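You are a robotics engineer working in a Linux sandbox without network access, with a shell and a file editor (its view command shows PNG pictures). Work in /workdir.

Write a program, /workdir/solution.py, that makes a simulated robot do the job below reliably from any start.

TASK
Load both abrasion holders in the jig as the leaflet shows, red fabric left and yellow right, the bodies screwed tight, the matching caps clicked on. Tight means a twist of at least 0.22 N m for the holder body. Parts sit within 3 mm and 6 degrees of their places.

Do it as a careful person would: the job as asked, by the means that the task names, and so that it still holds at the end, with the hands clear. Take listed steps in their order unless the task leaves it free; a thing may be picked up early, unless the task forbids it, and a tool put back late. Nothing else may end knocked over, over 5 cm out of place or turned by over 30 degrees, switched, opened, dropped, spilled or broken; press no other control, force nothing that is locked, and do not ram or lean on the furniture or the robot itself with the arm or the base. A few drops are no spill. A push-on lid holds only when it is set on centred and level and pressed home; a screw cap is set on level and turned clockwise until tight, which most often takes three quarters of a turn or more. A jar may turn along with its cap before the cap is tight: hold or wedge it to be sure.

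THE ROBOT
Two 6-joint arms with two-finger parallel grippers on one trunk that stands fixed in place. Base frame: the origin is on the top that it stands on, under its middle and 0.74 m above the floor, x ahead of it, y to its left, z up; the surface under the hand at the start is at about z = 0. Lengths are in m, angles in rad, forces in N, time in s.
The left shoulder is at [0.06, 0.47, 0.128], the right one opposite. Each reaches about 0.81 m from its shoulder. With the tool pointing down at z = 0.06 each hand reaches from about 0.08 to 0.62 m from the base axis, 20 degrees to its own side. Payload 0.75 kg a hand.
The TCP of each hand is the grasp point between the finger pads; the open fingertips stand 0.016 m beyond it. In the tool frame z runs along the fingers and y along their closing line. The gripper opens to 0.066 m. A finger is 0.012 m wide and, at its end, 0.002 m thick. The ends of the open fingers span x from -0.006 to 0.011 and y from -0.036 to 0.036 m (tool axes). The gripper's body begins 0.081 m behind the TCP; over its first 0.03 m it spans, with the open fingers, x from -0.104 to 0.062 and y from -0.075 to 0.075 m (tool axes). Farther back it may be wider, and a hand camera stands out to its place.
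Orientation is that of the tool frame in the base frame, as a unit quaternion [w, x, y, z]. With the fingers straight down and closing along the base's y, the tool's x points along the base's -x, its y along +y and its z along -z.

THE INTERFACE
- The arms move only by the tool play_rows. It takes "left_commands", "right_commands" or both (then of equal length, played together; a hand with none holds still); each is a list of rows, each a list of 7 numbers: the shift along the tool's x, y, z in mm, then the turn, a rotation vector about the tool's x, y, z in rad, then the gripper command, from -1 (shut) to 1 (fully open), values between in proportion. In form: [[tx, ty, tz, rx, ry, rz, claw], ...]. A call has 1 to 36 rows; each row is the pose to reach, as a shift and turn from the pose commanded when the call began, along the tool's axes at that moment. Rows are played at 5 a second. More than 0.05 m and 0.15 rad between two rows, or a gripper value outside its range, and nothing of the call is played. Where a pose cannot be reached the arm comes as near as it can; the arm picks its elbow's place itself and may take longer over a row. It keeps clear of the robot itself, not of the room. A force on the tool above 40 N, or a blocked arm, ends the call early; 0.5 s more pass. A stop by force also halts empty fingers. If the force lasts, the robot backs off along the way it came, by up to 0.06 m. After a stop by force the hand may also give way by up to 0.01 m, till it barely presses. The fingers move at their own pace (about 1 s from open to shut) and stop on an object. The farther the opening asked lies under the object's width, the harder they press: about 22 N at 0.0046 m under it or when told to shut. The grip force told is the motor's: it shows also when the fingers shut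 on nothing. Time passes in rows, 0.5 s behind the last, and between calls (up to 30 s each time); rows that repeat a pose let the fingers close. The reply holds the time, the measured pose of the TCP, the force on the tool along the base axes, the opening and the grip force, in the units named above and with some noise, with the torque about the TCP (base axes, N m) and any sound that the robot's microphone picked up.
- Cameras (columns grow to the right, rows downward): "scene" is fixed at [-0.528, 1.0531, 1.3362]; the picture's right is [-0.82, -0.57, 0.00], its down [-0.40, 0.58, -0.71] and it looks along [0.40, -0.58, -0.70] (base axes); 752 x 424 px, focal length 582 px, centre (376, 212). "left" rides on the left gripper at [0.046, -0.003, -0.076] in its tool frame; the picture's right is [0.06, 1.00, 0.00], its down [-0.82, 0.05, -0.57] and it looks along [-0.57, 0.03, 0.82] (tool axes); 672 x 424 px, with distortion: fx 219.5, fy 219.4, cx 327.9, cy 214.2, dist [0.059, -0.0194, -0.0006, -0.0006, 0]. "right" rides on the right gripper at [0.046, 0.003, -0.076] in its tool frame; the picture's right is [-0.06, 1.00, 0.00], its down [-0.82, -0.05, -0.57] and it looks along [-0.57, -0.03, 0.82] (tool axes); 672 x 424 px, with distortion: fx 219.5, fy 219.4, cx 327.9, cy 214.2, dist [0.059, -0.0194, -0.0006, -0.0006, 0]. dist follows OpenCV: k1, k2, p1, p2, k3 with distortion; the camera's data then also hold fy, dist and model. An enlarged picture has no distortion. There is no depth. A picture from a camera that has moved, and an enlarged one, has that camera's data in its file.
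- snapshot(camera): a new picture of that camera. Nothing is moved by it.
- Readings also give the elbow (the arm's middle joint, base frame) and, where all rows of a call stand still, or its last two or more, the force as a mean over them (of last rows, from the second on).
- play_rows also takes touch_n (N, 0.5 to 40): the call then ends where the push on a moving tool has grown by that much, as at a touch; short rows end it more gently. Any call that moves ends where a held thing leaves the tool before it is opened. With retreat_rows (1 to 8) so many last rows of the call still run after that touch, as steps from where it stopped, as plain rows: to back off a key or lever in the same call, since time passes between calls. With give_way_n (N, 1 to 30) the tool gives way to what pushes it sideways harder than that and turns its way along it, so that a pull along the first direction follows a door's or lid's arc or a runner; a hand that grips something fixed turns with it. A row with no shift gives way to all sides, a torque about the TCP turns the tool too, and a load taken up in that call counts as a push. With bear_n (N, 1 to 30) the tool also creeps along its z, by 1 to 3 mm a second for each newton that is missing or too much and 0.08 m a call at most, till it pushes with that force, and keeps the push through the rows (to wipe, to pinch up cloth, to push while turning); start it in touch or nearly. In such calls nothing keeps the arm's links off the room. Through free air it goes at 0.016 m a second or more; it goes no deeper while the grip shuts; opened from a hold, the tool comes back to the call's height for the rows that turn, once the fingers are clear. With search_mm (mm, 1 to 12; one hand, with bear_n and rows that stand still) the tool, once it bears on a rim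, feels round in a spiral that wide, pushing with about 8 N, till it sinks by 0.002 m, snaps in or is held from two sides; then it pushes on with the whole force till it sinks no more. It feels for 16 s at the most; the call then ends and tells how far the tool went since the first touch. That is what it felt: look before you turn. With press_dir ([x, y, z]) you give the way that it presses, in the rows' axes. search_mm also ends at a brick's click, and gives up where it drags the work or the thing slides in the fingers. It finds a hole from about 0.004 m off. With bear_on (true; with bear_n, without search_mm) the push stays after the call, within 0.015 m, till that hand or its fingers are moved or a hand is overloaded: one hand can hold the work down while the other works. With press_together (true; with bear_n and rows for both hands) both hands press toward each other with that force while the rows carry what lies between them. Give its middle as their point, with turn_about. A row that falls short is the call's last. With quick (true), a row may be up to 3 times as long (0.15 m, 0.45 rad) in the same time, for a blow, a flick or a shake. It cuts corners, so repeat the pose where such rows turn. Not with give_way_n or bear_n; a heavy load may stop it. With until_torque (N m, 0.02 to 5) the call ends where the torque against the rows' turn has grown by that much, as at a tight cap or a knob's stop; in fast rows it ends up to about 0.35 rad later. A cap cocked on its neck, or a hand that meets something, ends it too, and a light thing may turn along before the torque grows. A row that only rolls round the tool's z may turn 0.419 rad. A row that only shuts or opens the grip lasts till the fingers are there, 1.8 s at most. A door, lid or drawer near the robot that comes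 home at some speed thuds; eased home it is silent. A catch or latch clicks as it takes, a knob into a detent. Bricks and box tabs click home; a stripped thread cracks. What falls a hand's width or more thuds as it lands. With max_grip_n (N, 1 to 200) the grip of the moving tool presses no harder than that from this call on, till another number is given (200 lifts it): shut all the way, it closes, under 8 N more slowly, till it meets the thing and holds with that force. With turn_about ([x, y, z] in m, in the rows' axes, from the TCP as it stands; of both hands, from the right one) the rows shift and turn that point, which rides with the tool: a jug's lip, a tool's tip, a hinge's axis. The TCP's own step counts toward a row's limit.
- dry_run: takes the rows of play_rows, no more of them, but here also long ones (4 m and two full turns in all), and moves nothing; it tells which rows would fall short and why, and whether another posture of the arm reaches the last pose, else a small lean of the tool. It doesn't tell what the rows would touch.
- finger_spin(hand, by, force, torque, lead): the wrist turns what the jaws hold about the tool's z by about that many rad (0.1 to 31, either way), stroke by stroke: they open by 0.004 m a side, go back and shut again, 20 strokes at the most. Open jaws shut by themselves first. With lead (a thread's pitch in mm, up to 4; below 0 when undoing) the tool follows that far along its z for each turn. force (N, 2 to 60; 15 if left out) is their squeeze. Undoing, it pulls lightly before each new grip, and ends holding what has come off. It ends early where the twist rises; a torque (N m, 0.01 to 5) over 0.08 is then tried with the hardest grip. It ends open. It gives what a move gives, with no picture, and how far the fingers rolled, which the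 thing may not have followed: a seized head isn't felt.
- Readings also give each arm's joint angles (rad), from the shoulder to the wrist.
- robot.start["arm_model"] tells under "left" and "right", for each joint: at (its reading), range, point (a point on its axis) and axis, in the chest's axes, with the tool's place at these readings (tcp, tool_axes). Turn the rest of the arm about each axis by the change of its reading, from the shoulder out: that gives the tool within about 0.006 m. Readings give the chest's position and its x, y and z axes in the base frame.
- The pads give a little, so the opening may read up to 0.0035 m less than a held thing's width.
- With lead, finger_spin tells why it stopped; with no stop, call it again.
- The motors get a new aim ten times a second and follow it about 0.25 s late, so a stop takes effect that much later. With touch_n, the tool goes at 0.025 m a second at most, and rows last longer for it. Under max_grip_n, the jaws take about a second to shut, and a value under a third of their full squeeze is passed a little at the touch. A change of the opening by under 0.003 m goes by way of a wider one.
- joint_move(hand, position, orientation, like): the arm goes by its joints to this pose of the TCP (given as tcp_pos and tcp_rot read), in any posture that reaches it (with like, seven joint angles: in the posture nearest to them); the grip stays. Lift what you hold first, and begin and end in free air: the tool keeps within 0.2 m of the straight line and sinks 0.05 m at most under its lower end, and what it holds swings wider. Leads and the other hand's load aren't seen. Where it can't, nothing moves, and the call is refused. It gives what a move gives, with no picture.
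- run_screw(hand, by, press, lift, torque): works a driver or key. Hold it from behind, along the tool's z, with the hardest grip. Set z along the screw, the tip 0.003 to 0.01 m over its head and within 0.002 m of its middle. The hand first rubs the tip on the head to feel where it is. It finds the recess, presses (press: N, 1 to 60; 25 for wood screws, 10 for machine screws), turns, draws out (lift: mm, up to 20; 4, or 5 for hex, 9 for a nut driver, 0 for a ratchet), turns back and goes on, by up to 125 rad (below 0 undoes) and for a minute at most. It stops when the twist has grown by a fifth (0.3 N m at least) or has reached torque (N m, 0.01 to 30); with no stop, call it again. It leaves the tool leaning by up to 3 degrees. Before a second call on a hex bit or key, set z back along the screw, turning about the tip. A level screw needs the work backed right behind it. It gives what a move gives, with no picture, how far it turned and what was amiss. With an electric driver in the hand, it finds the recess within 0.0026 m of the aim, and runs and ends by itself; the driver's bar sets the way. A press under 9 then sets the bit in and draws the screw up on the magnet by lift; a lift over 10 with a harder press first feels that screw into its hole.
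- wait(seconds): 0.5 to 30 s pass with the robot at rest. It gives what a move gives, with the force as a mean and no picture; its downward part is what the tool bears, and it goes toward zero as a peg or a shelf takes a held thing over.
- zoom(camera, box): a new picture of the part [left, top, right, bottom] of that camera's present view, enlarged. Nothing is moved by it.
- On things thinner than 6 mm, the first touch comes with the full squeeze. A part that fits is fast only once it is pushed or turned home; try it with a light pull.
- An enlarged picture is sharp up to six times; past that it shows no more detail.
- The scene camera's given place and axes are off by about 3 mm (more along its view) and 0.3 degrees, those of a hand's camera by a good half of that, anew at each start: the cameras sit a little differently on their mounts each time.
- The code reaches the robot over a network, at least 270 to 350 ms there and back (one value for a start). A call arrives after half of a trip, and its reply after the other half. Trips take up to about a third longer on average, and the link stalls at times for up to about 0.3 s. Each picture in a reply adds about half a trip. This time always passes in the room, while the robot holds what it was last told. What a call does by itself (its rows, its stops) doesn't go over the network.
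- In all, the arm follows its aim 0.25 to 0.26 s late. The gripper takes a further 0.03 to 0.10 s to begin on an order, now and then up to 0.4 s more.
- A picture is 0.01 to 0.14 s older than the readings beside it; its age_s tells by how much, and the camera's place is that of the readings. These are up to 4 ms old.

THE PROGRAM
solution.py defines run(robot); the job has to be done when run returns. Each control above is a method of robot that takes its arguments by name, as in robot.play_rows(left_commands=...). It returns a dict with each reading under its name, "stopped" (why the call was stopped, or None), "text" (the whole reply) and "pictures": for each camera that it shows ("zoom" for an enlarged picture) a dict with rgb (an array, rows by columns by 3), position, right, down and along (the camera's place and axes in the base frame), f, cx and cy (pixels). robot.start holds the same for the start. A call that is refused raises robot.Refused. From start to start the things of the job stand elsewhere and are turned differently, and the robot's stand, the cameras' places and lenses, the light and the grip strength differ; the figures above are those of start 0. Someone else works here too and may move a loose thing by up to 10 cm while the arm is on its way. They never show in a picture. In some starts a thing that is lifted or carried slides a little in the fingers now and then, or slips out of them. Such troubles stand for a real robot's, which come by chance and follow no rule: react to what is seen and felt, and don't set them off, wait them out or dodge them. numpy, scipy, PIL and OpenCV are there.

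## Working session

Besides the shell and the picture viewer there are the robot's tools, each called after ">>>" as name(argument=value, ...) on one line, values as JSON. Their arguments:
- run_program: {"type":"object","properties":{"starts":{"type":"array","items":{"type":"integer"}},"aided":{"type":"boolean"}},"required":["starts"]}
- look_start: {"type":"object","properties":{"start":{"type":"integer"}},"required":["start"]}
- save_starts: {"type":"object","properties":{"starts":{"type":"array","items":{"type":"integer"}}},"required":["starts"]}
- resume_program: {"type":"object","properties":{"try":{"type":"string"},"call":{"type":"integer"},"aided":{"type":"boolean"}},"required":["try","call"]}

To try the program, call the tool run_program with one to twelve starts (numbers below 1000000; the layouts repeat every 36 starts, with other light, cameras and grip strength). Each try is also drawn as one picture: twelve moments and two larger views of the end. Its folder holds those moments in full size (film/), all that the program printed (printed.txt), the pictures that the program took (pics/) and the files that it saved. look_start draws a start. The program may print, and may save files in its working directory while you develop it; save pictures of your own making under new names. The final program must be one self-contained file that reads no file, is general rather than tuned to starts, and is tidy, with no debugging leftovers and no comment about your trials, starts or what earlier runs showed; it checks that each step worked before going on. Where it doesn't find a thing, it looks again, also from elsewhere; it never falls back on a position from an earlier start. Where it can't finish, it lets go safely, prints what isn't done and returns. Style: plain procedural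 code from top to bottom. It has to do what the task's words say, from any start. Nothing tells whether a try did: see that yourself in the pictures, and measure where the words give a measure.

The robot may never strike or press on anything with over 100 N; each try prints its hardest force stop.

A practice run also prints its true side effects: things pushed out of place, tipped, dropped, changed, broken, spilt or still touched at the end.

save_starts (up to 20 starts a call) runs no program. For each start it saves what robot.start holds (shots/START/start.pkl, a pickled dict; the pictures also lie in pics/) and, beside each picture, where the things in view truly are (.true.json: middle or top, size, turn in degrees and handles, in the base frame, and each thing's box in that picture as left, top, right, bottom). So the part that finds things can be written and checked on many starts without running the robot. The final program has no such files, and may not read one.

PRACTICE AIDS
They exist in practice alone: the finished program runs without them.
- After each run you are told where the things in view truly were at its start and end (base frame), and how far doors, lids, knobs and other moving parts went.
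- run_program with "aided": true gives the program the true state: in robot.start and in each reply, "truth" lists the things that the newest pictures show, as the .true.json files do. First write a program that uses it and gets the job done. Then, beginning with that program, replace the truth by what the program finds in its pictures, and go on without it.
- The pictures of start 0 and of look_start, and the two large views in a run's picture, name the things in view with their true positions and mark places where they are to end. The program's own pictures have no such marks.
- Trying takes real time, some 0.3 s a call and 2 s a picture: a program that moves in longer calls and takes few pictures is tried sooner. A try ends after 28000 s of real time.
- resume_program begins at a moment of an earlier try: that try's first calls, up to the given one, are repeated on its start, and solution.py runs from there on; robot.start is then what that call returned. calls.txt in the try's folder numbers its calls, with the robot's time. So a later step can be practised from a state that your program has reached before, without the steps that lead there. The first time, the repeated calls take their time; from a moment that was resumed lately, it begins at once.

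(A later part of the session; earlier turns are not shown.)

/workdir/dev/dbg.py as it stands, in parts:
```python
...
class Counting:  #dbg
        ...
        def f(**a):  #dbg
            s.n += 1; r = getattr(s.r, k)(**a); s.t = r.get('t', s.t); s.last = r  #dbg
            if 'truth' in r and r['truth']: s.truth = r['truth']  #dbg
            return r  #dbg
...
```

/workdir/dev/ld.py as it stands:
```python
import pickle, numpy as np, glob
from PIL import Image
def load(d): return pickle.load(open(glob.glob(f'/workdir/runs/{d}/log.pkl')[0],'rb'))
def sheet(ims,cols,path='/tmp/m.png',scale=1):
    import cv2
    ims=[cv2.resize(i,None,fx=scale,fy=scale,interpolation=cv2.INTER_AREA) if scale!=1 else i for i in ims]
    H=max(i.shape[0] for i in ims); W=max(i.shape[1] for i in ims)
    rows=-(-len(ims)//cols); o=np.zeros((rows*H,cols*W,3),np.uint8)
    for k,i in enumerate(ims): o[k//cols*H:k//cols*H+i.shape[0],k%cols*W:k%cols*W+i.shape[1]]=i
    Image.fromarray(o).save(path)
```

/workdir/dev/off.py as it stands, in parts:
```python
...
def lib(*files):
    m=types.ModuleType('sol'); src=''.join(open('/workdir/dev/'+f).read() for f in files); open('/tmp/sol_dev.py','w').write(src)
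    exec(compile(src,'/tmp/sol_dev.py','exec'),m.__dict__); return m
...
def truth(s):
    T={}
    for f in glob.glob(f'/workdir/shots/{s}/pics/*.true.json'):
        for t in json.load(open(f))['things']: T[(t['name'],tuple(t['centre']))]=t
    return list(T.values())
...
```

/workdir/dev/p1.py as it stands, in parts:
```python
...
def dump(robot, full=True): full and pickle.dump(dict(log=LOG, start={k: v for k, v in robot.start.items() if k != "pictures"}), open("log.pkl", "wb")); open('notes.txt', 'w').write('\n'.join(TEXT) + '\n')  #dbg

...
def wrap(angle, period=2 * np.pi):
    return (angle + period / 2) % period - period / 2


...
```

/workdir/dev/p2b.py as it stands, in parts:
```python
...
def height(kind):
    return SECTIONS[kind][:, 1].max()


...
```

```bash
cd /workdir/runs; for s in 4 17 2; do echo "#### $s"; grep -v "settle\|jig fit\|trim\|disc \|   cal \|mount" 015_start$s/notes.txt | grep -n -B22 -A3 "trouble" | cut -c1-190 | head -75; done
```

```text
#### 4
111-   held 282 insert 0.54 [-0.32 -0.75 -0.06  8.69  0.   -8.06] 0.57 [-0.15 -1.27 -0.15  8.18 -0.   -9.08]
112-   held 286 insert 0.64 [-0.59 -0.54  0.28 -5.62  0.   -1.79] 0.52 [ 2.21 -2.94 -0.05  2.61 -0.   15.13]
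113-   lined up [-0.1   0.61  0.29]
114-   pressed [-0.27  0.12  4.38] [ 1.6 -7.  16.8]
115-   pressed [-0.34 -0.03  4.27] [ 0.  -5.8 19.6]
116-   held 291 insert 0.57 [-0.36  0.68  0.04 -5.51 -0.   -0.18] 0.54 [ 3.69 -4.62 -0.12 -0.76 -0.   23.16]
117-   held 299 insert 0.67 [-0.26  0.03  0.27  0.61  0.    6.32] 0.66 [-0.15 -0.23  0.2  -0.11  0.    4.09]
118-   held 306 insert 0.68 [0.09 0.44 0.1  6.49 0.   3.08] 0.6 [  0.26   1.46  -0.05  -3.26  -0.   -14.64]
119-   lined up [-0.32  0.21 -0.46]
120-   pressed [ 1.28 -1.08  3.01] [-0.7  2.2 14.9]
121-   pressed [ 1.32 -1.19  2.89] [ 1.7 -4.5 19. ]
122-   held 317 insert 0.81 [-0.7   0.86  0.12  7.84  0.   10.13] 0.81 [-0.79  1.26  0.12  6.01  0.    7.98]
123-   held 321 insert 0.61 [ 1.03 -0.43 -0.12  8.92 -0.   -8.2 ] 0.62 [ 2.79 -3.27 -0.11  3.67 -0.    3.95]
124-   held 327 insert 0.6 [-0.17  0.23  0.07 -6.71  0.    3.61] 0.6 [ 0.78 -1.16 -0.12 -0.85 -0.   19.22]
125-   lined up [-0.33 -0.65  0.81]
126-   pressed [ 0.06 -0.55  2.38] [ 1.  -6.  14.7]
127-   pressed [ 0.2  -0.56  2.26] [ 0.6 -3.9 15. ]
128-   held 335 insert 0.6 [-0.48 -0.35  0.03 -3.9   0.   -3.02] 0.59 [-0.41 -0.75  0.02 -1.55  0.   -6.08]
129-   held 339 insert 0.59 [0.05 0.09 0.14 2.79 0.   4.27] 0.55 [  0.14   0.22   0.06  -8.35   0.   -14.52]
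130-   lined up [-0.48  0.04 -0.48]
131-   pressed [ 0.83 -1.5   7.69] [-0.2 -1.3 18.5]
132-   pressed [ 0.8  -1.68  7.7 ] [-0.1  0.1 20.1]
133:!! trouble the insert does not go in
134-set down left insert [155. -75.   0.] yaw -1.4 t 706.7
135-   held 345 insert 0.69 [-0.45  1.62  0.42  2.06  0.    7.72] 0.67 [-0.64  2.23  0.48  5.63  0.   -4.22]
136-   down [0.   0.19 0.99]
--
177-   gripped body 50.7 32.5 [0.23 0.5  0.41]
178-set in left body 1 yaw -0.88 t 943.5
179-   held 456 body 0.47 [-1.11 -0.08  0.19  5.26  0.   10.28] 0.54 [-0.41 -0.71  0.39  3.03  0.    4.71]
180-   held 462 body 0.71 [ 0.57  0.02  0.41  0.9  -0.    0.76] 0.72 [ 0.54  0.04  0.41  0.64 -0.    1.81]
181-   held 469 body 0.73 [ 0.06  0.39  0.36 -3.94  0.    6.1 ] 0.73 [ 0.08  0.45  0.36 -4.56  0.    9.66]
182-   lined up [ 1.69 -0.4   0.87]
183-   pressed [-0.28 -0.11 -1.03] [ 0.6 -3.5 11.7]
184-   stroke 4.8 None 0.05 [-1.5  -0.35 -2.23]
185-   stroke 9.59 None 0.08 [-1.61 -0.15 -3.43]
186-   stroke 14.39 None 0.06 [-1.   -0.55 -2.43]
187-   twist [0.07 0.06 0.16 0.22 0.34 0.41]
188-   inspect 524 body 0.72 [-0.06  0.17  0.    0.    0.   -0.  ] 0.76 [-1.14  1.04  1.03 23.24 25.89 -0.  ]
189-   truth [('holder body', [0.262, 0.01], [0.017, 0.058], 0)]
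190-== checkpoint 527 body t 1132.8
191-   anchor 1135.0 [-0.63  1.55 -4.7  -1.21  1.85 -3.82] [ 0.27 14.03  7.21  1.03 -3.01 -0.09] []
192-pick right body [ 378.4  -497.41   -0.34] yaw -0.18 room 99.48 t 924.1
193-   seen 527 body 0.67 [ 0.82 -1.12  0.46] [ 0. -0.  1.]
194-   lower [-0.31 -0.05 -0.13]
195-   gripped body 50.3 33.5 [-0.52  0.06 -0.34]
196-set in right body -1 yaw 0.87 t 1156.6
197-   held 535 body 0.67 [ 0.39  0.56 -0.21 -9.02 -0.    6.04] 0.67 [ 0.36  0.61 -0.24 -8.95 -0.    6.42]
198-   held 543 body 0.7 [ 0.05  0.49 -0.36  4.83 -0.    2.31] 0.71 [ 0.02  0.53 -0.38  5.25 -0.    2.41]
199:!! trouble the right arm does not come to rest where it is sent
200-set down right body [155.   62.5   0. ] yaw 1.39 t 1194.4
201-   held 553 body 0.74 [ 0.06  0.57 -0.06 -0.52 -0.    7.93] 0.75 [ 0.08  0.67 -0.08 -0.32 -0.   12.95]
202-   down [ 0.21  0.18 -1.25]
203-survey 16 [('red cap', 144, -139, 3.9), ('yellow cap', 132, -13, 3.3), ('body', 154, 62, 2.4), ('weight', 229, 230, 1.9), ('weight', 434, -303, 1.1)]
204-pick right body [154.25  62.83  -0.45] yaw 1.39 room 25.61 t 1235.8
205-   seen 577 body 0.69 [ 0.09 -0.35 -0.26] [-0.  0.  1.]
206-   lower [ 0.32 -0.73  0.88]
207-   gripped body 50.7 33.0 [ 0.42 -1.03 -0.22]
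208-set in right body -1 yaw 0.87 t 1280.4
209-   held 585 body 0.7 [-0.11 -0.33 -0.45 -3.35  0.   10.31] 0.53 [ 0.05 -1.68 -0.34  6.07  0.   -4.39]
210-   held 589 body 0.69 [ 0.12  0.45 -0.03 -6.73  0.    3.75] 0.67 [ 0.    0.48 -0.12 -3.46  0.   -0.16]
211-   held 597 body 0.72 [ 0.12  0.21 -0.13  0.96  0.    1.92] 0.72 [ 0.08  0.23 -0.19  2.96  0.    0.88]
212-   lined up [ 0.4  -0.12 -0.21]
213-   pressed [-0.05 -0.36 -0.91] [-0.9 -1.5  7.4]
214-   twist [-0.08 -0.04  0.01 -0.04 -0.01 -0.06 -0.12 -0.34 -0.43 -0.34 -0.4  -0.47 -0.55 -0.56]
215-   twist [-0.03 -0.03 -0.09 -0.13 -0.25 -0.46 -0.57 -0.05 -0.06  0.   -0.05 -0.07 -0.05 -0.07]
216-   stroke 4.95 None -0.07 [ 1.2   0.75 -2.77]
217-   stroke 9.74 None -0.08 [ 0.91  1.16 -1.06]
218-   stroke 14.54 None -0.05 [ 0.7   0.47 -0.57]
219-   stroke 19.33 None 0.0 [-0.7   0.16 -2.46]
220-   stroke 24.12 None -0.08 [-0.19  0.46 -0.76]
221:!! trouble the body does not get tight
222-   anchor 1576.1 [-0.69  1.65 -3.82  1.85  1.34 -6.76] [-2.26 25.55  5.14  1.47  1.46  4.84] []
223-survey 16 [('red cap', 144, -139, 3.9), ('yellow cap', 132, -13, 3.3), ('weight', 228, 231, 1.9), ('weight', 434, -303, 1.0)]
224-survey 16 [('red cap', 144, -139, 6.5), ('yellow cap', 132, -13, 5.7), ('weight', 434, -303, 3.7), ('weight', 229, 231, 2.9)]
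#### 17
1-   anchor 1.0 [ 0.64  0.    1.01  0.02 -1.01  2.64] [ 0.64  0.    1.01  0.02 -1.01  2.64] []
2-   anchor 4.3 [-0.42  7.9   1.5   0.99  3.37 -0.14] [-0.42  7.9   1.5   0.99  3.37 -0.14] []
3-   leaflet 0.95 [486.42  18.67  30.  ]
4-survey 16 [('red cap', 218, -278, 3.9), ('nut', 268, 129, 4.0), ('insert', 428, -60, 3.8), ('weight', 170, 180, 2.7), ('weight', 391, -294, 2.5), ('yellow cap', 154, 84, 1.9), ('insert', 4
5-== checkpoint 44 nut t 78.1
6-pick left nut [268.5  129.24   0.6 ] yaw -1.05 room 26.02 t 78.1
7-   seen 43 nut 0.03 [0. 0. 0.] [0. 0. 1.]
8:!! trouble the nut is not where it was
9-survey 16 [('insert', 428, -60, 3.1), ('yellow cap', 155, 85, 2.8), ('red cap', 218, -278, 1.9), ('weight', 170, 180, 1.6), ('weight', 391, -294, 1.5), ('nut', 329, 206, 1.7), ('insert', 4
10-pick left nut [329.96 206.29  -0.26] yaw -0.7 room 38.17 t 121.4
11-   seen 65 nut 0.73 [0.37 0.32 0.83] [-0.  0.  1.]
--
40-   pressed [1.23 3.72 5.63] [-1.2 -0.5 22. ]
41-   held 126 nut 0.65 [-0.11 -0.36 -0.08 -2.9   1.58 -3.27] 0.66 [-0.1  -0.44 -0.08 -0.49  1.48 -7.46]
42-   held 131 nut 0.64 [  0.14   0.35   0.13  -2.87 -17.05   0.44] 0.65 [  0.13   0.51   0.11  -3.34 -16.37   2.87]
43-   held 134 nut 0.62 [  0.11   0.27   0.04  -2.52 -12.12  -4.17] 0.62 [  0.09   0.4    0.04  -5.89 -12.14  -8.07]
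44-   lined up [ 0.58  0.2  -0.7 ]
45-   pressed [1.2  1.53 5.68] [ 0.  -1.5 20.1]
46-   pressed [1.34 1.98 5.65] [-0.8 -1.1 22.1]
47-   held 139 nut 0.65 [ -0.27  -0.32   0.22  -1.71 -19.79 -13.51] 0.66 [ -0.23  -0.47   0.34  -0.02 -28.04 -15.46]
48-   held 145 nut 0.63 [ 0.25  0.36  0.02 -0.09 -4.18  7.69] 0.63 [ 0.32  0.25  0.05  2.8  -4.46 -2.86]
49-   lined up [-0.07  0.58  0.61]
50-   pressed [0.83 2.97 5.68] [ 0.   1.1 18.3]
51-   pressed [0.91 3.31 5.6 ] [-1.2  0.5 21.9]
52-   held 150 nut 0.6 [-0.15 -0.21 -0.07 -5.83 -1.71  0.4 ] 0.6 [-0.03 -0.39 -0.18 -2.56  8.55 -4.55]
53-   held 153 nut 0.62 [ 0.24  0.12 -0.28 -0.1  19.14  4.97] 0.61 [ 0.25  0.09 -0.31 -1.23 21.42  4.05]
54-   lined up [0.65 0.01 0.47]
55-   pressed [1.65 2.39 5.87] [ 0.5  1.7 18.4]
56-   pressed [1.81 2.81 5.81] [ 0.9  0.  20.8]
57-   held 158 nut 0.61 [ -0.33  -0.28   0.16   1.19 -10.28 -11.81] 0.61 [ -0.3   -0.37   0.12   1.04  -7.53 -15.53]
58-   held 161 nut 0.67 [ 0.21  0.15 -0.    0.21 -0.32  5.76] 0.66 [ 0.22  0.13  0.01  0.42 -0.67  6.77]
59-   lined up [ 0.39  0.1  -0.64]
60-   pressed [1.09 0.9  5.71] [-1.4 -0.6 18.5]
61-   pressed [1.73 2.1  5.55] [-1.2 -2.  17.9]
62:!! trouble the nut does not go in
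63-set down right nut [142.5 -37.5   0. ] yaw 1.39 t 326.8
64-   held 167 nut 0.57 [ 0.15 -0.01 -0.    1.32  2.75 -5.6 ] 0.57 [  0.17  -0.15   0.02   6.52   1.47 -10.06]
65-   down [0.56 0.24 0.22]
--
202-   stroke 14.39 None 0.03 [-0.62  0.54 -1.99]
203-   twist [0.05 0.07 0.13 0.24 0.38 0.47]
204-   inspect 508 body 0.67 [ 0.24 -0.26  0.    0.    0.   -0.  ] 0.67 [-0.14  0.58  1.66 11.13  2.71 -0.  ]
205-   truth [('holder body', [0.262, 0.01], [0.017, 0.058], 0)]
206-== checkpoint 511 body t 1105.2
207-   anchor 1107.3 [ 1.41 -1.33  4.62 -1.31 -5.06 -2.11] [-1.44 21.29  1.35 -0.75  2.78  1.49] []
208-pick right body [ 198.41 -464.45   -0.56] yaw -0.0 room 10.18 t 906.9
209-   seen 511 body 0.74 [-1.4  -0.41 -0.68] [ 0. -0.  1.]
210-   lower [-0.64 -0.44 -0.05]
211-   gripped body 50.9 32.6 [-1.25 -0.84 -0.64]
212-set in right body -1 yaw 0.87 t 1128.6
213-   held 520 body 0.64 [ 0.36 -0.19  0.11  6.7  -0.   15.5 ] 0.66 [ 0.46 -0.2   0.16  4.47 -0.   19.7 ]
214-   held 524 body 0.7 [ 0.12  0.51  0.   -1.52  0.   10.12] 0.71 [ 0.12  0.59  0.02 -1.76  0.   13.98]
215-   lined up [ 0.52 -0.5   0.85]
216-   pressed [ 0.19  0.5  -1.14] [-0.3  0.7 10.2]
217-   twist [-0.03  0.   -0.03 -0.05 -0.04 -0.12 -0.29 -0.56 -0.76 -0.81 -0.92  0.    0.02  0.  ]
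218-   stroke 4.92 None -0.08 [-0.69  0.22 -1.68]
219-   stroke 9.71 None -0.06 [ 0.51  0.53 -0.29]
220-   stroke 14.51 None -0.06 [-0.28  0.32 -0.98]
221-   stroke 19.31 None -0.1 [-0.59  0.13 -1.08]
222-   stroke 24.11 None -0.13 [0.04 0.04 0.44]
223-   stroke 28.9 None -0.06 [-0.27  0.04  0.23]
224:!! trouble the body does not get tight
225-   anchor 1360.2 [-1.03 -0.68 -0.41  1.77  0.23 -9.83] [ 2.91 18.4  10.29 -1.55 -3.67  4.35] []
226-survey 16 [('yellow cap', 155, 85, 2.9), ('red cap', 218, -278, 1.9), ('weight', 170, 180, 1.6), ('weight', 391, -293, 1.4)]
227-survey 16 [('yellow cap', 155, 85, 5.4), ('weight', 391, -293, 4.3), ('red cap', 219, -277, 3.5), ('weight', 170, 180, 2.9)]
228:!! trouble no body was found
229-survey 16 [('yellow cap', 154, 84, 2.8), ('red cap', 218, -277, 1.9), ('weight', 170, 180, 1.6), ('weight', 391, -293, 1.5)]
230-survey 16 [('yellow cap', 154, 84, 5.4), ('weight', 391, -293, 4.3), ('red cap', 218, -277, 3.5), ('weight', 170, 180, 2.9)]
231:!! trouble no body was found
232-survey 16 [('yellow cap', 154, 84, 2.9), ('red cap', 218, -278, 1.9), ('weight', 170, 180, 1.6), ('weight', 391, -294, 1.6)]
233-survey 16 [('yellow cap', 154, 84, 4.6), ('weight', 391, -294, 4.4), ('red cap', 219, -277, 3.6), ('weight', 170, 180, 2.9)]
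234:!! trouble no body was found
#### 2
1-   anchor 0.9 [ -0.21  12.62 -13.68   0.62  11.04   0.04] [ -0.21  12.62 -13.68   0.62  11.04   0.04] []
2-   anchor 5.8 [-2.27  0.31  0.31  2.6   0.53  0.15] [-2.27  0.31  0.31  2.6   0.53  0.15] []
3-   leaflet 0.95 [478.95 -65.83  30.  ]
4-survey 16 [('red cap', 241, -237, 4.0), ('yellow cap', 122, 123, 3.5), ('body', 221, 181, 3.2), ('insert', 161, 9, 2.7), ('body', 380, -539, 2.5), ('insert', 286, -435, 2.2), ('weight', 31
5-== checkpoint 44 nut t 76.7
6-pick left nut [367.14 211.81   0.63] yaw -0.7 room 35.03 t 76.7
7-   seen 43 nut 0.67 [-1.55  0.68  0.16] [-0.  0.  1.]
8-   lower [-0.02  0.59  0.71]
9-   gripped nut 42.9 33.4 [0.29 0.57 0.42]
10-set in left nut 1 yaw -1.68 t 107.8
11-   held 52 nut 0.65 [  0.52   0.04  -0.21  10.4    7.79 -12.9 ] 0.66 [  0.57   0.01  -0.25   9.29   7.77 -15.08]
12:!! trouble the left arm does not come to rest where it is sent
13-set down left nut [ 155. -100.    0.] yaw -0.53 t 131.6
14-   held 62 nut 0.61 [-0.25  0.59 -0.13  1.69 11.17  0.57] 0.61 [-0.38  0.93 -0.1   3.47 16.4  -5.57]
15-   down [1.45 0.43 0.36]
16-survey 16 [('yellow cap', 121, 123, 3.5), ('nut', 156, -101, 3.1), ('insert', 161, 9, 2.7), ('body', 380, -539, 2.5), ('red cap', 241, -237, 2.0), ('weight', 316, 325, 2.0), ('insert', 28
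17-pick right nut [ 156.41 -101.86   -0.88] yaw 1.39 room 35.23 t 186.7
18-   seen 85 nut 0.72 [0.32 1.58 1.63] [ 0. -0.  1.]
19-   lower [-0.05 -0.33 -0.16]
20-   gripped nut 42.9 32.5 [-0.14 -0.25 -1.05]
21-set in right nut 1 yaw -1.76 t 214.3
22-   tight route -8.0
23:!! trouble the right arm finds no free way
24-set down right nut [ 155. -100.    0.] yaw 1.39 t 214.3
25-   held 93 nut 0.58 [  0.1    0.93   0.22 -17.79   1.73   7.27] 0.58 [ -0.01   1.44   0.23 -16.13  -2.74  -1.97]
26-   down [-0.64  0.22  0.13]
27-survey 16 [('yellow cap', 123, 123, 3.5), ('nut', 151, -101, 3.0), ('insert', 162, 9, 2.7), ('body', 380, -539, 2.5), ('red cap', 241, -237, 2.0), ('weight', 316, 325, 2.0), ('insert', 28
28-pick right nut [ 151.65 -101.66   -1.05] yaw 1.39 room 39.91 t 247.1
29-   seen 117 nut 0.73 [0.15 1.38 1.79] [ 0. -0.  1.]
30-   lower [ 0.26 -2.28 -0.2 ]
31-   gripped nut 42.4 32.7 [ 1.12 -2.63 -0.65]
32-set in right nut 1 yaw -1.76 t 296.5
33-   tight route -8.0
34:!! trouble the right arm finds no free way
35-set down right nut [ 155. -100.    0.] yaw 1.39 t 296.5
36-   held 127 nut 0.55 [ -0.51   1.07   0.31 -14.21  -3.25  -3.19] 0.55 [ -1.08   3.07   0.25   2.14   7.27 -23.34]
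37-   down [-0.04  1.   -0.52]
38-survey 16 [('yellow cap', 122, 122, 3.6), ('nut', 155, -100, 3.0), ('insert', 161, 8, 2.8), ('body', 380, -539, 2.5), ('weight', 316, 325, 2.0), ('red cap', 207, -322, 1.8), ('body', 221,
39-pick right nut [ 155.88 -100.06   -1.19] yaw 1.39 room 35.64 t 329.3
40-   seen 151 nut 0.71 [-0.17  0.44  1.99] [ 0. -0.  1.]
41-   lower [ 1.1  -0.03 -1.45]
42-   gripped nut 42.9 33.1 [ 1.57 -0.26 -1.98]
43-set in right nut 1 yaw -1.76 t 378.8
44-   tight route -8.0
45:!! trouble the right arm finds no free way
```

```bash
cd /workdir/runs; grep -v "settle\|jig fit\|trim\|disc \|   cal \|mount" 015_start4/notes.txt | sed -n '30,111p;136,160p' | grep -v "held\|anchor\|lower\|seen" | cut -c1-170; echo; grep -v "settle\|jig fit\|trim\|disc \|   cal \|mount" 015_start17/notes.txt | sed -n '11,40p;66,82p' | cut -c1-170
```

```text
   inspect 98 nut 0.73 [-0.16 -0.2   0.    0.   -0.    1.05] 0.74 [-0.18 -0.26  0.57  7.32 -7.39  1.27]
   truth [('ring nut', [0.262, -0.09], [0.008, 0.022], 0)]
== checkpoint 101 red fabric t 212.2
pick right red fabric [ 368. -136.   19.] yaw 1.57 room 6.98 t 212.2
   gripped red fabric 36.1 33.1 [ 1.25 -0.29  1.31]
set in right red fabric 1 yaw -0.88 t 231.4
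   lined up [0.48 0.09 0.47]
   over the nut [0.46 0.91 0.85]
   felt -0.5
   inspect 122 red fabric 0.83 [ 0.2   1.05 -0.   -0.   -0.   -0.  ] 0.61 [0. 0. 0. 0. 0. 0.]
   truth [('red fabric disc', [0.263, 0.01], [0.011, 0.013], 0)]
== checkpoint 125 yellow fabric t 262.6
pick left yellow fabric [368.  60.  19.] yaw -1.05 room 7.0 t 161.1
   gripped yellow fabric 36.3 32.9 [-0.43  2.02 -1.88]
set down left yellow fabric [155. -75.   0.] yaw -1.4 t 286.1
   down [0.06 1.13 0.95]
pick right yellow fabric [155.06 -73.83   0.  ] yaw 1.39 room 25.68 t 268.9
   gripped yellow fabric 36.3 33.1 [-2.57  1.82  1.87]
set in right yellow fabric -1 yaw 1.57 t 326.6
   lined up [-0.69  0.01 -0.6 ]
   over the nut [-0.62 -0.09  0.03]
   felt -0.11
   inspect 174 yellow fabric 0.0 [0. 0. 0. 0. 0. 0.] 0.0 [0. 0. 0. 0. 0. 0.]
   truth [('yellow fabric disc', [0.262, -0.091], [0.011, 0.013], 0)]
== checkpoint 177 foam t 381.6
pick left foam [372. 126.  19.] yaw -1.05 room 5.52 t 308.1
   gripped foam 36.2 33.0 [-2.03  2.33 -2.01]
set in left foam 1 yaw -1.57 t 404.6
   lined up [-0.54  0.4  -0.01]
   over the nut [-0.13  0.    2.69]
   felt -0.67
   inspect 209 foam 0.96 [-0.42 -0.3  -0.   -0.    0.    0.  ] 1.0 [-0.49 -0.63 -2.61 10.    7.58  0.  ]
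   truth [('foam disc', [0.261, 0.01], [0.013, 0.016], 0)]
== checkpoint 212 foam t 455.9
pick right foam [ 368. -200.   19.] yaw 0.7 room 7.0 t 387.3
   gripped foam 36.6 33.3 [-0.05 -0.7  -1.25]
set in right foam -1 yaw 1.57 t 479.4
   lined up [-0.67  0.26 -1.31]
   over the nut [-0.19 -2.02  0.6 ]
   felt -0.76
   inspect 233 foam 0.99 [ 0.35  0.05 -0.   -0.    0.    0.  ] 1.0 [ 0.4   0.18 -1.9  -6.63  7.41 -0.  ]
   truth [('foam disc', [0.262, -0.091], [0.013, 0.016], 0)]
== checkpoint 236 insert t 508.5
pick left insert [253.64 163.03  -0.36] yaw -1.05 room 68.61 t 462.2
   gripped insert 10.7 32.5 [ 0.23 -0.1  -1.21]
set in left insert 1 yaw -0.88 t 531.2
   lined up [-0.47  0.35 -0.34]
   pressed [-0.11  1.38  2.46] [-5.6 11.4  5.7]
   pressed [0.04 1.17 2.35] [-3.3  7.3 10.2]
   lined up [0.89 1.42 0.53]
   pressed [0.02 0.33 3.57] [ 0.6 -4.5 18.4]
   pressed [0.03 0.24 3.57] [-1.3  2.1 17.8]
   down [0.   0.19 0.99]
survey 16 [('red cap', 143, -139, 3.9), ('yellow cap', 131, -14, 3.2), ('insert', 159, -74, 3.2), ('body', 378, -497, 2.5), ('weight', 228, 231, 1.9), ('body', 164, 278, 
pick right insert [159.17 -74.32   0.68] yaw 1.39 room 40.0 t 760.8
   gripped insert 10.6 32.9 [-0.24 -0.75 -2.28]
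set in right insert 1 yaw -0.88 t 785.5
   lined up [-0.03 -0.58 -0.21]
   pressed [-0.03 -0.42  0.63] [-0.2  1.5  8.7]
   inspect 389 insert 0.69 [-0.32 -1.    0.    0.   -0.   -0.  ] 0.72 [ -0.4   -0.67   0.62  10.6  -19.43   0.  ]
   truth [('steel insert', [0.262, 0.009], [0.016, 0.034], 0)]
== checkpoint 392 insert t 815.7
pick right insert [ 203.84 -423.96   -0.  ] yaw 0.35 room 9.93 t 815.7
   gripped insert 10.6 32.7 [-1.93 -0.57 -0.11]
set in right insert -1 yaw 0.87 t 834.8
   lined up [-0.54  0.   -0.7 ]
   pressed [-0.33 -1.58  2.49] [ -6.8 -10.9  11.6]
   pressed [-0.09 -1.26  2.48] [-4.  -7.7 14.5]

   seen 65 nut 0.73 [0.37 0.32 0.83] [-0.  0.  1.]
   lower [ 0.22  0.44 -0.73]
   gripped nut 43.2 32.7 [ 0.32  0.44 -1.03]
set in left nut 1 yaw -1.42 t 165.8
   held 73 nut 0.76 [ 0.27  0.27 -0.09 16.74  7.4  -7.44] 0.76 [ 0.24  0.27 -0.08 17.31  8.17 -6.09]
   held 77 nut 0.76 [ 0.23  0.11  0.02  5.25 -2.94 -0.36] 0.77 [ 0.21  0.25  0.03  5.21 -4.9   2.05]
   held 83 nut 0.77 [ 0.13  0.25  0.05  3.76 -0.07 -0.18] 0.78 [ 0.11  0.38  0.06  4.84 -0.22  1.4 ]
   lined up [0.84 0.34 0.03]
   pressed [-0.07  0.09  3.64] [-1.   0.6 11.3]
   pressed [-0.99  0.06  1.94] [-1.3  0.  14.8]
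   inspect 88 nut 0.7 [-0.21  0.02  0.   -0.   -0.    2.25] 0.7 [ -0.11   0.07   0.34  -2.1  -22.39   3.41]
   truth [('ring nut', [0.262, 0.01], [0.008, 0.022], 0)]
== checkpoint 91 nut t 197.5
pick right nut [  61.62 -208.47   -0.92] yaw 1.57 room 56.58 t 148.2
   seen 91 nut 0.66 [-1.8   0.68  0.14] [ 0. -0.  1.]
   lower [-0.29  0.45  0.18]
   gripped nut 41.9 33.0 [0.13 0.26 0.19]
set in right nut -1 yaw 1.24 t 222.9
   held 99 nut 0.32 [ 1.42  0.59 -0.02  4.31 16.28  3.38] 0.47 [  5.57   2.68   0.06   0.5  -11.45   2.88]
   held 102 nut 0.48 [1.22 0.14 0.01 0.83 4.92 7.63] 0.64 [  4.17  -4.41   0.11 -13.51  -3.9    1.25]
   held 106 nut 0.68 [ 0.26  0.04  0.15 -4.15 -7.31 10.88] 0.66 [ 0.37 -0.    0.11 -1.82 -0.22 15.09]
   lined up [-0.12  0.41  0.18]
   pressed [1.92 2.06 5.26] [ 0.5  1.  20. ]
   pressed [1.99 2.3  5.22] [ 0.9 -0.2 21.3]
   held 111 nut 0.64 [ 0.03 -0.24  0.03 -4.34 -0.02  2.8 ] 0.66 [ 0.01 -0.81  0.08  2.48 -2.25 -3.04]
   held 115 nut 0.64 [ 0.14  0.25 -0.07 -6.91  0.63 -8.23] 0.63 [ 0.08  0.35 -0.09 -5.08  1.2   1.72]
   held 121 nut 0.65 [ 0.12 -0.07  0.04 -1.24 -6.79  5.41] 0.65 [ 0.1   0.05  0.09 -3.18 -9.96  6.09]
   lined up [-0.26  0.45 -0.83]
   pressed [0.9  3.23 5.69] [-0.2  0.6 19.3]
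   pressed [1.23 3.72 5.63] [-1.2 -0.5 22. ]
survey 16 [('nut', 138, -36, 3.1), ('insert', 428, -61, 3.1), ('red cap', 218, -278, 2.0), ('yellow cap', 155, 85, 2.0), ('weight', 170, 180, 1.7), ('weight', 391, -293, 
pick right nut [138.   -36.03  -1.08] yaw 1.39 room 35.77 t 362.3
   seen 191 nut 0.66 [-0.28  1.26  0.7 ] [-0. -0.  1.]
   lower [-0.03 -0.06  0.37]
   gripped nut 43.5 32.0 [ 0.56 -0.37 -0.15]
set in right nut -1 yaw 1.7 t 408.3
   held 199 nut 0.63 [  0.3   -0.48   0.17 -10.35 -21.09  -3.13] 0.64 [  0.38  -0.56   0.17 -14.26 -24.63  -9.75]
   held 204 nut 0.68 [ 0.55 -0.08  0.25 -3.3  -7.3   5.37] 0.67 [ 0.58 -0.14  0.25 -2.48 -5.24  6.41]
   lined up [ 0.43 -0.43 -0.31]
   pressed [1.44 0.96 4.5 ] [-1.3 -1.4 14.6]
   pressed [1.78 1.19 4.3 ] [-1.6 -3.3 15.9]
   held 209 nut 0.61 [-0.44 -0.62 -0.2   1.9  -3.62 -5.34] 0.66 [ -0.3   -1.13  -0.14  16.32  -6.88 -10.41]
   held 212 nut 0.64 [  0.24   0.17   0.02   5.43 -16.57   1.01] 0.64 [  0.23   0.19   0.02   5.66 -15.68   0.39]
   lined up [ 0.65  0.28 -0.24]
   pressed [0.96 0.48 4.31] [-2.6 -4.  16.4]
   pressed [1.22 0.68 4.31] [-2.7 -3.9 18.8]
   held 217 nut 0.65 [ -0.31  -0.32  -0.06   4.87 -13.59 -13.71] 0.67 [ -0.26  -0.52  -0.07  10.26 -14.32 -16.76]
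```

```bash
cd /workdir/dev; cat > t9.py <<'EOF'
from off import *
S=lib('p1.py','p2a.py','p2b.py')
L=load(sys.argv[1])['log']; a,b=int(sys.argv[2]),int(sys.argv[3]); word=sys.argv[4]
for i in range(a,b):
    e=L[i]
    if e['kind']=='pic' and e.get('fits') and e['view']['load']:
        fs=e['fits']; f=fs[1]['fit'] if len(fs)>1 and fs[1]['fit'].support>fs[0]['fit'].support+.08 else fs[0]['fit']
        T=[t for t in e['truth'] or [] if word in t['name']]
        if not T: continue
        t=min(T,key=lambda t:np.hypot(*(np.array(t['centre'][:2])-f.p[:2])))
        if i==a: print(t)
        print(i,np.round(f.p*1000,1),'yaw',round(np.degrees(S.wrap(np.arctan2(f.R[1,0],f.R[0,0]),np.pi/3)),1),'lean',np.round(np.degrees(f.R[:2,2]),1),'| true',t['centre'],t['foot_top_z'],t.get('turn'),t.get('tilt'),'trim',np.round(e['hand']['trim']*1000,1))
print(t)
print([t for t in L[a]['truth'] if 'jig' in t['name']] if L[a]['kind']=='pic' else '')
EOF
python t9.py 015_start17 99 230 nut; python t9.py 015_start4 245 345 insert
```

```text
{'name': 'ring nut', 'centre': [0.258, -0.099, 0.035], 'size': [0.058, 0.05, 0.014], 'yaw': 10.0, 'tilt': 0, 'foot_top_z': [0.028, 0.042]}
99 [256.5 -90.4  23.5] yaw 0.5 lean [-0.1  0.6] | true [0.258, -0.099, 0.035] [0.028, 0.042] None 0 trim [-0.1  0.2  0.1]
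102 [257.7 -88.9  20.8] yaw 0.3 lean [0.6 0.1] | true [0.261, -0.094, 0.028] [0.02, 0.035] None 0 trim [0.2 0.  0.1]
106 [258.9 -84.6  16.5] yaw 0.3 lean [1.  0.8] | true [0.262, -0.089, 0.023] [0.016, 0.03] None 0 trim [0.2 0.1 0.2]
111 [259.1 -87.2  21.1] yaw 0.6 lean [0.6 0.6] | true [0.262, -0.092, 0.028] [0.02, 0.035] None 1 trim [0.3 0.2 0.2]
115 [260.  -84.9  16.6] yaw -0.1 lean [ 0.3 -0.3] | true [0.263, -0.09, 0.023] [0.016, 0.031] None 1 trim [0.4 0.3 0.2]
121 [258.7 -84.5  15.5] yaw 0.5 lean [0.  0.2] | true [0.262, -0.089, 0.022] [0.014, 0.03] None 2 trim [0.2 0.1 0. ]
126 [258.7 -87.   20.4] yaw 0.4 lean [0.  0.1] | true [0.262, -0.092, 0.027] [0.019, 0.035] None 2 trim [0.1 0.2 0.2]
131 [261.  -84.8  15.2] yaw 1.4 lean [0.1 0.1] | true [0.264, -0.09, 0.022] [0.014, 0.03] None 2 trim [0.4 0.1 0.1]
134 [260.8 -84.8  15.6] yaw 0.7 lean [ 0.  -0.4] | true [0.264, -0.09, 0.022] [0.014, 0.03] None 2 trim [0.5 0.1 0.2]
139 [259.5 -88.2  22.4] yaw 2.1 lean [-0.  -0.5] | true [0.262, -0.093, 0.029] [0.021, 0.038] None 2 trim [0.  0.3 0.1]
145 [257.7 -84.4  16.9] yaw 0.2 lean [0.4 0.5] | true [0.261, -0.089, 0.024] [0.015, 0.032] None 2 trim [ 0.1  0.3 -0.1]
150 [257.2 -86.8  22.2] yaw 0.8 lean [0.4 0.2] | true [0.26, -0.092, 0.029] [0.021, 0.038] None 2 trim [-0.   0.2  0.2]
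153 [259.7 -83.8  16.8] yaw -0.8 lean [0.1 0.2] | true [0.263, -0.089, 0.024] [0.015, 0.032] None 2 trim [0.4 0.3 0.1]
158 [258.8 -86.4  21.4] yaw -0.4 lean [-0.2 -0.1] | true [0.262, -0.092, 0.028] [0.02, 0.037] None 2 trim [0.  0.3 0.2]
161 [259.4 -86.1  15.7] yaw 0.1 lean [0.1 0.3] | true [0.262, -0.091, 0.022] [0.014, 0.031] None 2 trim [ 0.4  0.  -0. ]
167 [141.6 -37.5  51.7] yaw 12.9 lean [ 2.3 -0.5] | true [0.145, -0.043, 0.058] [0.051, 0.066] None 1 trim [-0.  -0.2 -0.3]
199 [259.7 -84.5  30.4] yaw 1.5 lean [ 0.8 -0. ] | true [0.262, -0.09, 0.037] [0.03, 0.044] None 0 trim [0.  0.2 0.1]
204 [259.4 -85.4  16. ] yaw 0.5 lean [0.9 0.1] | true [0.262, -0.09, 0.022] [0.015, 0.029] None 0 trim [0.1 0.4 0.2]
209 [259.5 -86.3  21.7] yaw 0.8 lean [0.9 0.3] | true [0.263, -0.091, 0.028] [0.02, 0.036] None 2 trim [0.2 0.5 0.3]
212 [259.6 -84.7  16.1] yaw 0.8 lean [ 0.4 -0.1] | true [0.263, -0.09, 0.023] [0.015, 0.031] None 2 trim [ 0.3  0.3 -0. ]
217 [258.9 -87.2  21.3] yaw 2.0 lean [ 0.4 -0.7] | true [0.262, -0.093, 0.028] [0.02, 0.036] None 2 trim [-0.   0.4  0.3]
223 [261.4 -84.7  15.7] yaw 1.6 lean [-0.1 -1.1] | true [0.264, -0.09, 0.022] [0.014, 0.03] None 2 trim [0.1 0.4 0.1]
227 [261.2 -85.3  16.7] yaw 2.3 lean [ 0.  -0.6] | true [0.264, -0.09, 0.023] [0.015, 0.031] None 2 trim [0.  0.4 0.2]
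{'name': 'ring nut', 'centre': [0.264, -0.09, 0.023], 'size': [0.058, 0.05, 0.014], 'yaw': 33.0, 'tilt': 2, 'foot_top_z': [0.015, 0.031]}
[]
250 [267.   16.7  26.5] yaw 9.8 lean [-1.  -0.1] | true [0.262, 0.012, 0.034] [0.024, 0.043] None 0 trim [ 0.1 -0.4  0.4]
255 [267.4  15.2  25.7] yaw 10.0 lean [-1.8  0.3] | true [0.262, 0.01, 0.032] [0.023, 0.041] None 0 trim [ 0.1 -0.2  0.2]
260 [266.6  18.9  27.3] yaw 9.5 lean [-0.1 -0.6] | true [0.262, 0.014, 0.034] [0.024, 0.044] None 1 trim [ 0.2 -0.2  0.3]
266 [267.   15.1  27.1] yaw 10.0 lean [-0.8  0.4] | true [0.262, 0.01, 0.033] [0.024, 0.043] None 2 trim [ 0.1 -0.2  0.3]
271 [266.9  16.7  26.5] yaw 9.9 lean [ 0.3 -1. ] | true [0.263, 0.011, 0.032] [0.021, 0.042] None 3 trim [ 0.1 -0.3  0.4]
282 [266.7  19.6  27.3] yaw 9.8 lean [0.1 0.2] | true [0.262, 0.014, 0.033] [0.023, 0.042] None 2 trim [ 0.1 -0.5  0.2]
286 [269.   15.5  26.3] yaw 9.9 lean [-0.2 -0.4] | true [0.264, 0.01, 0.031] [0.021, 0.041] None 2 trim [ 0.1 -0.5  0.4]
291 [268.8  19.   28.3] yaw 9.9 lean [ 0.1 -1. ] | true [0.264, 0.014, 0.034] [0.024, 0.044] None 2 trim [ 0.1 -0.3  0.3]
299 [265.9  17.   25.6] yaw 10.3 lean [ 0.4 -0.7] | true [0.26, 0.012, 0.031] [0.021, 0.041] None 2 trim [ 0.  -0.2  0.1]
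306 [266.4  16.3  25.3] yaw 10.0 lean [0.3 0.3] | true [0.261, 0.011, 0.031] [0.021, 0.041] None 2 trim [ 0.2 -0.3  0.3]
317 [265.6  19.3  26.3] yaw 9.6 lean [ 0.8 -0.7] | true [0.26, 0.014, 0.034] [0.024, 0.043] None 2 trim [ 0.2 -0.5  0.2]
321 [267.   17.4  26.5] yaw 10.1 lean [0.1 0.9] | true [0.263, 0.012, 0.033] [0.023, 0.043] None 1 trim [-0.1 -0.2  0.2]
327 [267.   16.8  25.7] yaw 10.6 lean [-0.2 -0.4] | true [0.262, 0.011, 0.032] [0.023, 0.042] None 1 trim [ 0.2 -0.5  0.3]
335 [266.7  20.5  29.7] yaw 10.1 lean [-0.2 -0.5] | true [0.261, 0.015, 0.036] [0.027, 0.046] None 1 trim [-0.1 -0.2  0.2]
339 [267.4  13.7  25.5] yaw 10.5 lean [ 0.5 -0.3] | true [0.262, 0.009, 0.032] [0.022, 0.042] None 2 trim [ 0.2 -0.1  0.3]
{'name': 'steel insert', 'centre': [0.262, 0.009, 0.032], 'size': [0.038, 0.038, 0.018], 'yaw': -80.0, 'tilt': 2, 'foot_top_z': [0.022, 0.042]}
```

```bash
cd /workdir/dev; sed -i "s/t.get('turn')/t.get('yaw')/" t9.py; python t9.py 015_start17 99 135 nut | cut -c1-120; grep "held 2[45]" ../runs/015_start4/notes.txt; python show.py 015_start4 250 255 286 321; cp /tmp/m.png /tmp/m1.png; python show.py 015_start17 99 102 106 115
```

```text
{'name': 'ring nut', 'centre': [0.258, -0.099, 0.035], 'size': [0.058, 0.05, 0.014], 'yaw': 10.0, 'tilt': 0, 'foot_top_z
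99 [256.5 -90.4  23.5] yaw 0.5 lean [-0.1  0.6] | true [0.258, -0.099, 0.035] [0.028, 0.042] 10.0 0 trim [-0.1  0.2  0.1
102 [257.7 -88.9  20.8] yaw 0.3 lean [0.6 0.1] | true [0.261, -0.094, 0.028] [0.02, 0.035] 9.0 0 trim [0.2 0.  0.1]
106 [258.9 -84.6  16.5] yaw 0.3 lean [1.  0.8] | true [0.262, -0.089, 0.023] [0.016, 0.03] 9.0 0 trim [0.2 0.1 0.2]
111 [259.1 -87.2  21.1] yaw 0.6 lean [0.6 0.6] | true [0.262, -0.092, 0.028] [0.02, 0.035] 9.0 1 trim [0.3 0.2 0.2]
115 [260.  -84.9  16.6] yaw -0.1 lean [ 0.3 -0.3] | true [0.263, -0.09, 0.023] [0.016, 0.031] 8.0 1 trim [0.4 0.3 0.2]
121 [258.7 -84.5  15.5] yaw 0.5 lean [0.  0.2] | true [0.262, -0.089, 0.022] [0.014, 0.03] 8.0 2 trim [0.2 0.1 0. ]
126 [258.7 -87.   20.4] yaw 0.4 lean [0.  0.1] | true [0.262, -0.092, 0.027] [0.019, 0.035] 8.0 2 trim [0.1 0.2 0.2]
131 [261.  -84.8  15.2] yaw 1.4 lean [0.1 0.1] | true [0.264, -0.09, 0.022] [0.014, 0.03] 8.0 2 trim [0.4 0.1 0.1]
134 [260.8 -84.8  15.6] yaw 0.7 lean [ 0.  -0.4] | true [0.264, -0.09, 0.022] [0.014, 0.03] 7.0 2 trim [0.5 0.1 0.2]
{'name': 'ring nut', 'centre': [0.264, -0.09, 0.022], 'size': [0.058, 0.05, 0.014], 'yaw': 7.0, 'tilt': 2, 'foot_top_z':
[]
   held 244 insert 0.56 [-0.21 -0.73 -0.03  2.22 -0.    0.75] 0.58 [ 1.83 -3.61  0.01 -1.08  0.   -5.06]
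   held 250 insert 0.57 [  1.25  -1.24   0.2   -9.71   0.   -12.18] 0.56 [ 2.51 -3.82 -0.18 10.94 -0.   -8.53]
   held 255 insert 0.53 [  0.15  -0.61   0.13 -11.13   0.   -13.97] 0.56 [  2.55  -3.23   0.12  -0.94   0.   -16.28]
```

View /tmp/m1.png

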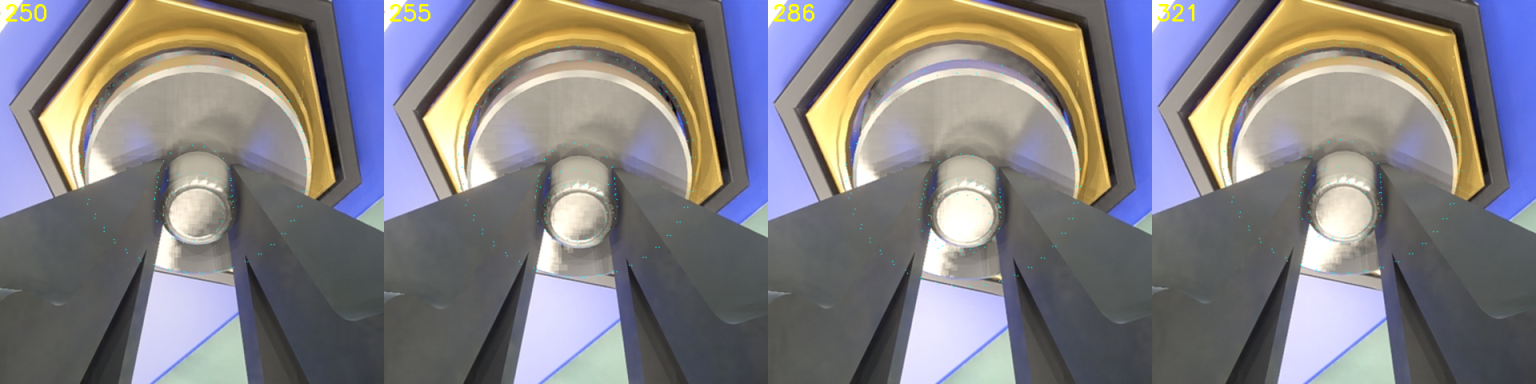

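View /tmp/m.png

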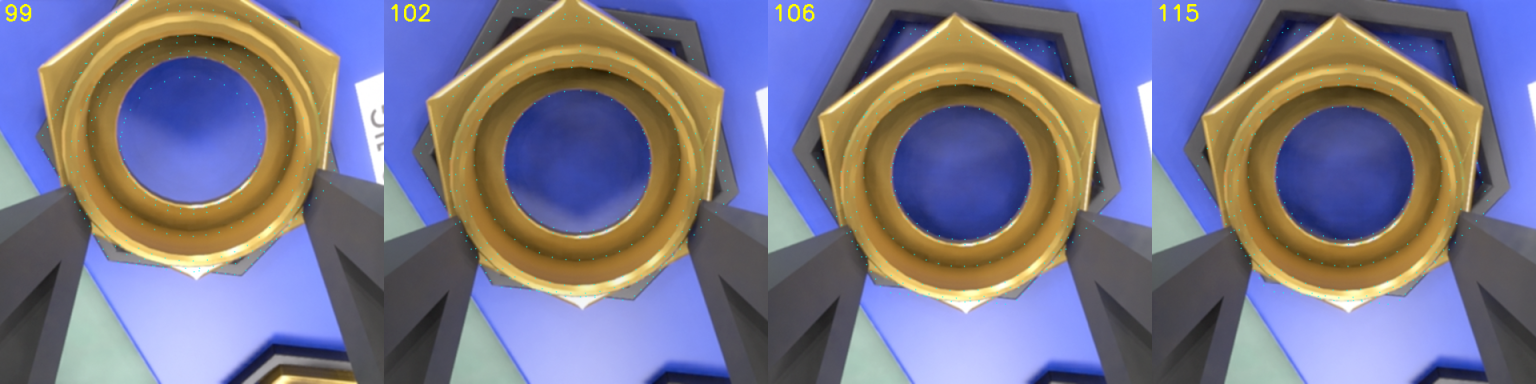

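```bash
cd /workdir/dev; cat > mkheld.py <<'EOF'
"""collect held pictures with truth -> /tmp/held.pkl"""
from off import *
import pickle
S=lib('p1.py','p2a.py','p2b.py')
W={'nut':'nut','fabric':'fabric','foam':'foam','insert':'insert','body':'body','spindle':'spindle','weight':'weight','cap':'cap'}
out=[]
for run in sys.argv[1:]:
    L=load(run)['log']
    ck=sorted(glob.glob(f'/workdir/runs/{run}/ck*.pkl'))
    job=pickle.load(open(ck[0],'rb'))
    s=int(run.split('start')[1])
    sp=[t['centre'] for t in truth(s%36) if 'spindle' in t['name']]
    tj=np.r_[np.mean(sp,0)[:2]-[0.1,0],0]
    off=job.jig-tj
    for i,e in enumerate(L):
        if e['kind']=='pic' and e.get('fits') and e['view']['load'] and e['view']['focus'][0]>240 and e['truth']:
            fs=e['fits']; f=fs[0]['fit']
            if len(fs)>1 and fs[1]['fit'].support>fs[0]['fit'].support+.08: f=fs[1]['fit']
            T=[t for t in e['truth'] if f.kind in t['name']]
            if not T: continue
            t=min(T,key=lambda t:np.hypot(*(np.array(t['centre'][:2])+off[:2]-f.p[:2])))
            c=np.array(t['centre'])+off
            out.append(dict(run=run,i=i,e={k:e[k] for k in('view','hand')},start=fs[0]['start'],fit=f,pose=fs[0]['pose'],tool=fs[0]['tool'],centre=c,t=t))
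pickle.dump(out,open('/workdir/dev/held.pkl','wb'))
for o in out:
    f=o['fit']; R=o['tool'][1]; p=o['tool'][0]
    d=(f.p+f.R[:,2]*S.height(f.kind)/2-o['centre'])@R*1000
    o['d']=d
    tp=(o['centre']-p)@R*1000
    yaw=np.degrees(S.wrap(np.arctan2(f.R[1,0],f.R[0,0])-np.radians(o['t']['yaw']-30),np.pi/3)) if f.kind=='nut' else 0
    if np.abs(d).max()>1.8 or abs(yaw)>3: print(o['run'],o['i'],f.kind,'err',np.round(d,1),'true in tool',np.round(tp,1),'yaw',round(yaw),'tilt',o['t']['tilt'],'sup',round(f.support,2))
for k in W:
    D=np.array([o['d'] for o in out if o['fit'].kind==k])
    if len(D): print(k,len(D),np.round(np.median(D,0),2),np.round(1.48*np.median(np.abs(D-np.median(D,0)),0),2))
EOF
python mkheld.py 014_start1 014_start11 015_start{0,2,3,4,7,12,14,17} | awk '!(/015_start17 1[0-6]/ || /015_start4 [23]/) || NR%4==0' | cut -c1-130
```

```text
Traceback (most recent call last):
  File "/workdir/dev/mkheld.py", line 16, in <module>
    if e['kind']=='pic' and e.get('fits') and e['view']['load'] and e['view']['focus'][0]>240 and e['truth']:
                                              ~~~~~~~~~^^^^^^^^
KeyError: 'load'
```

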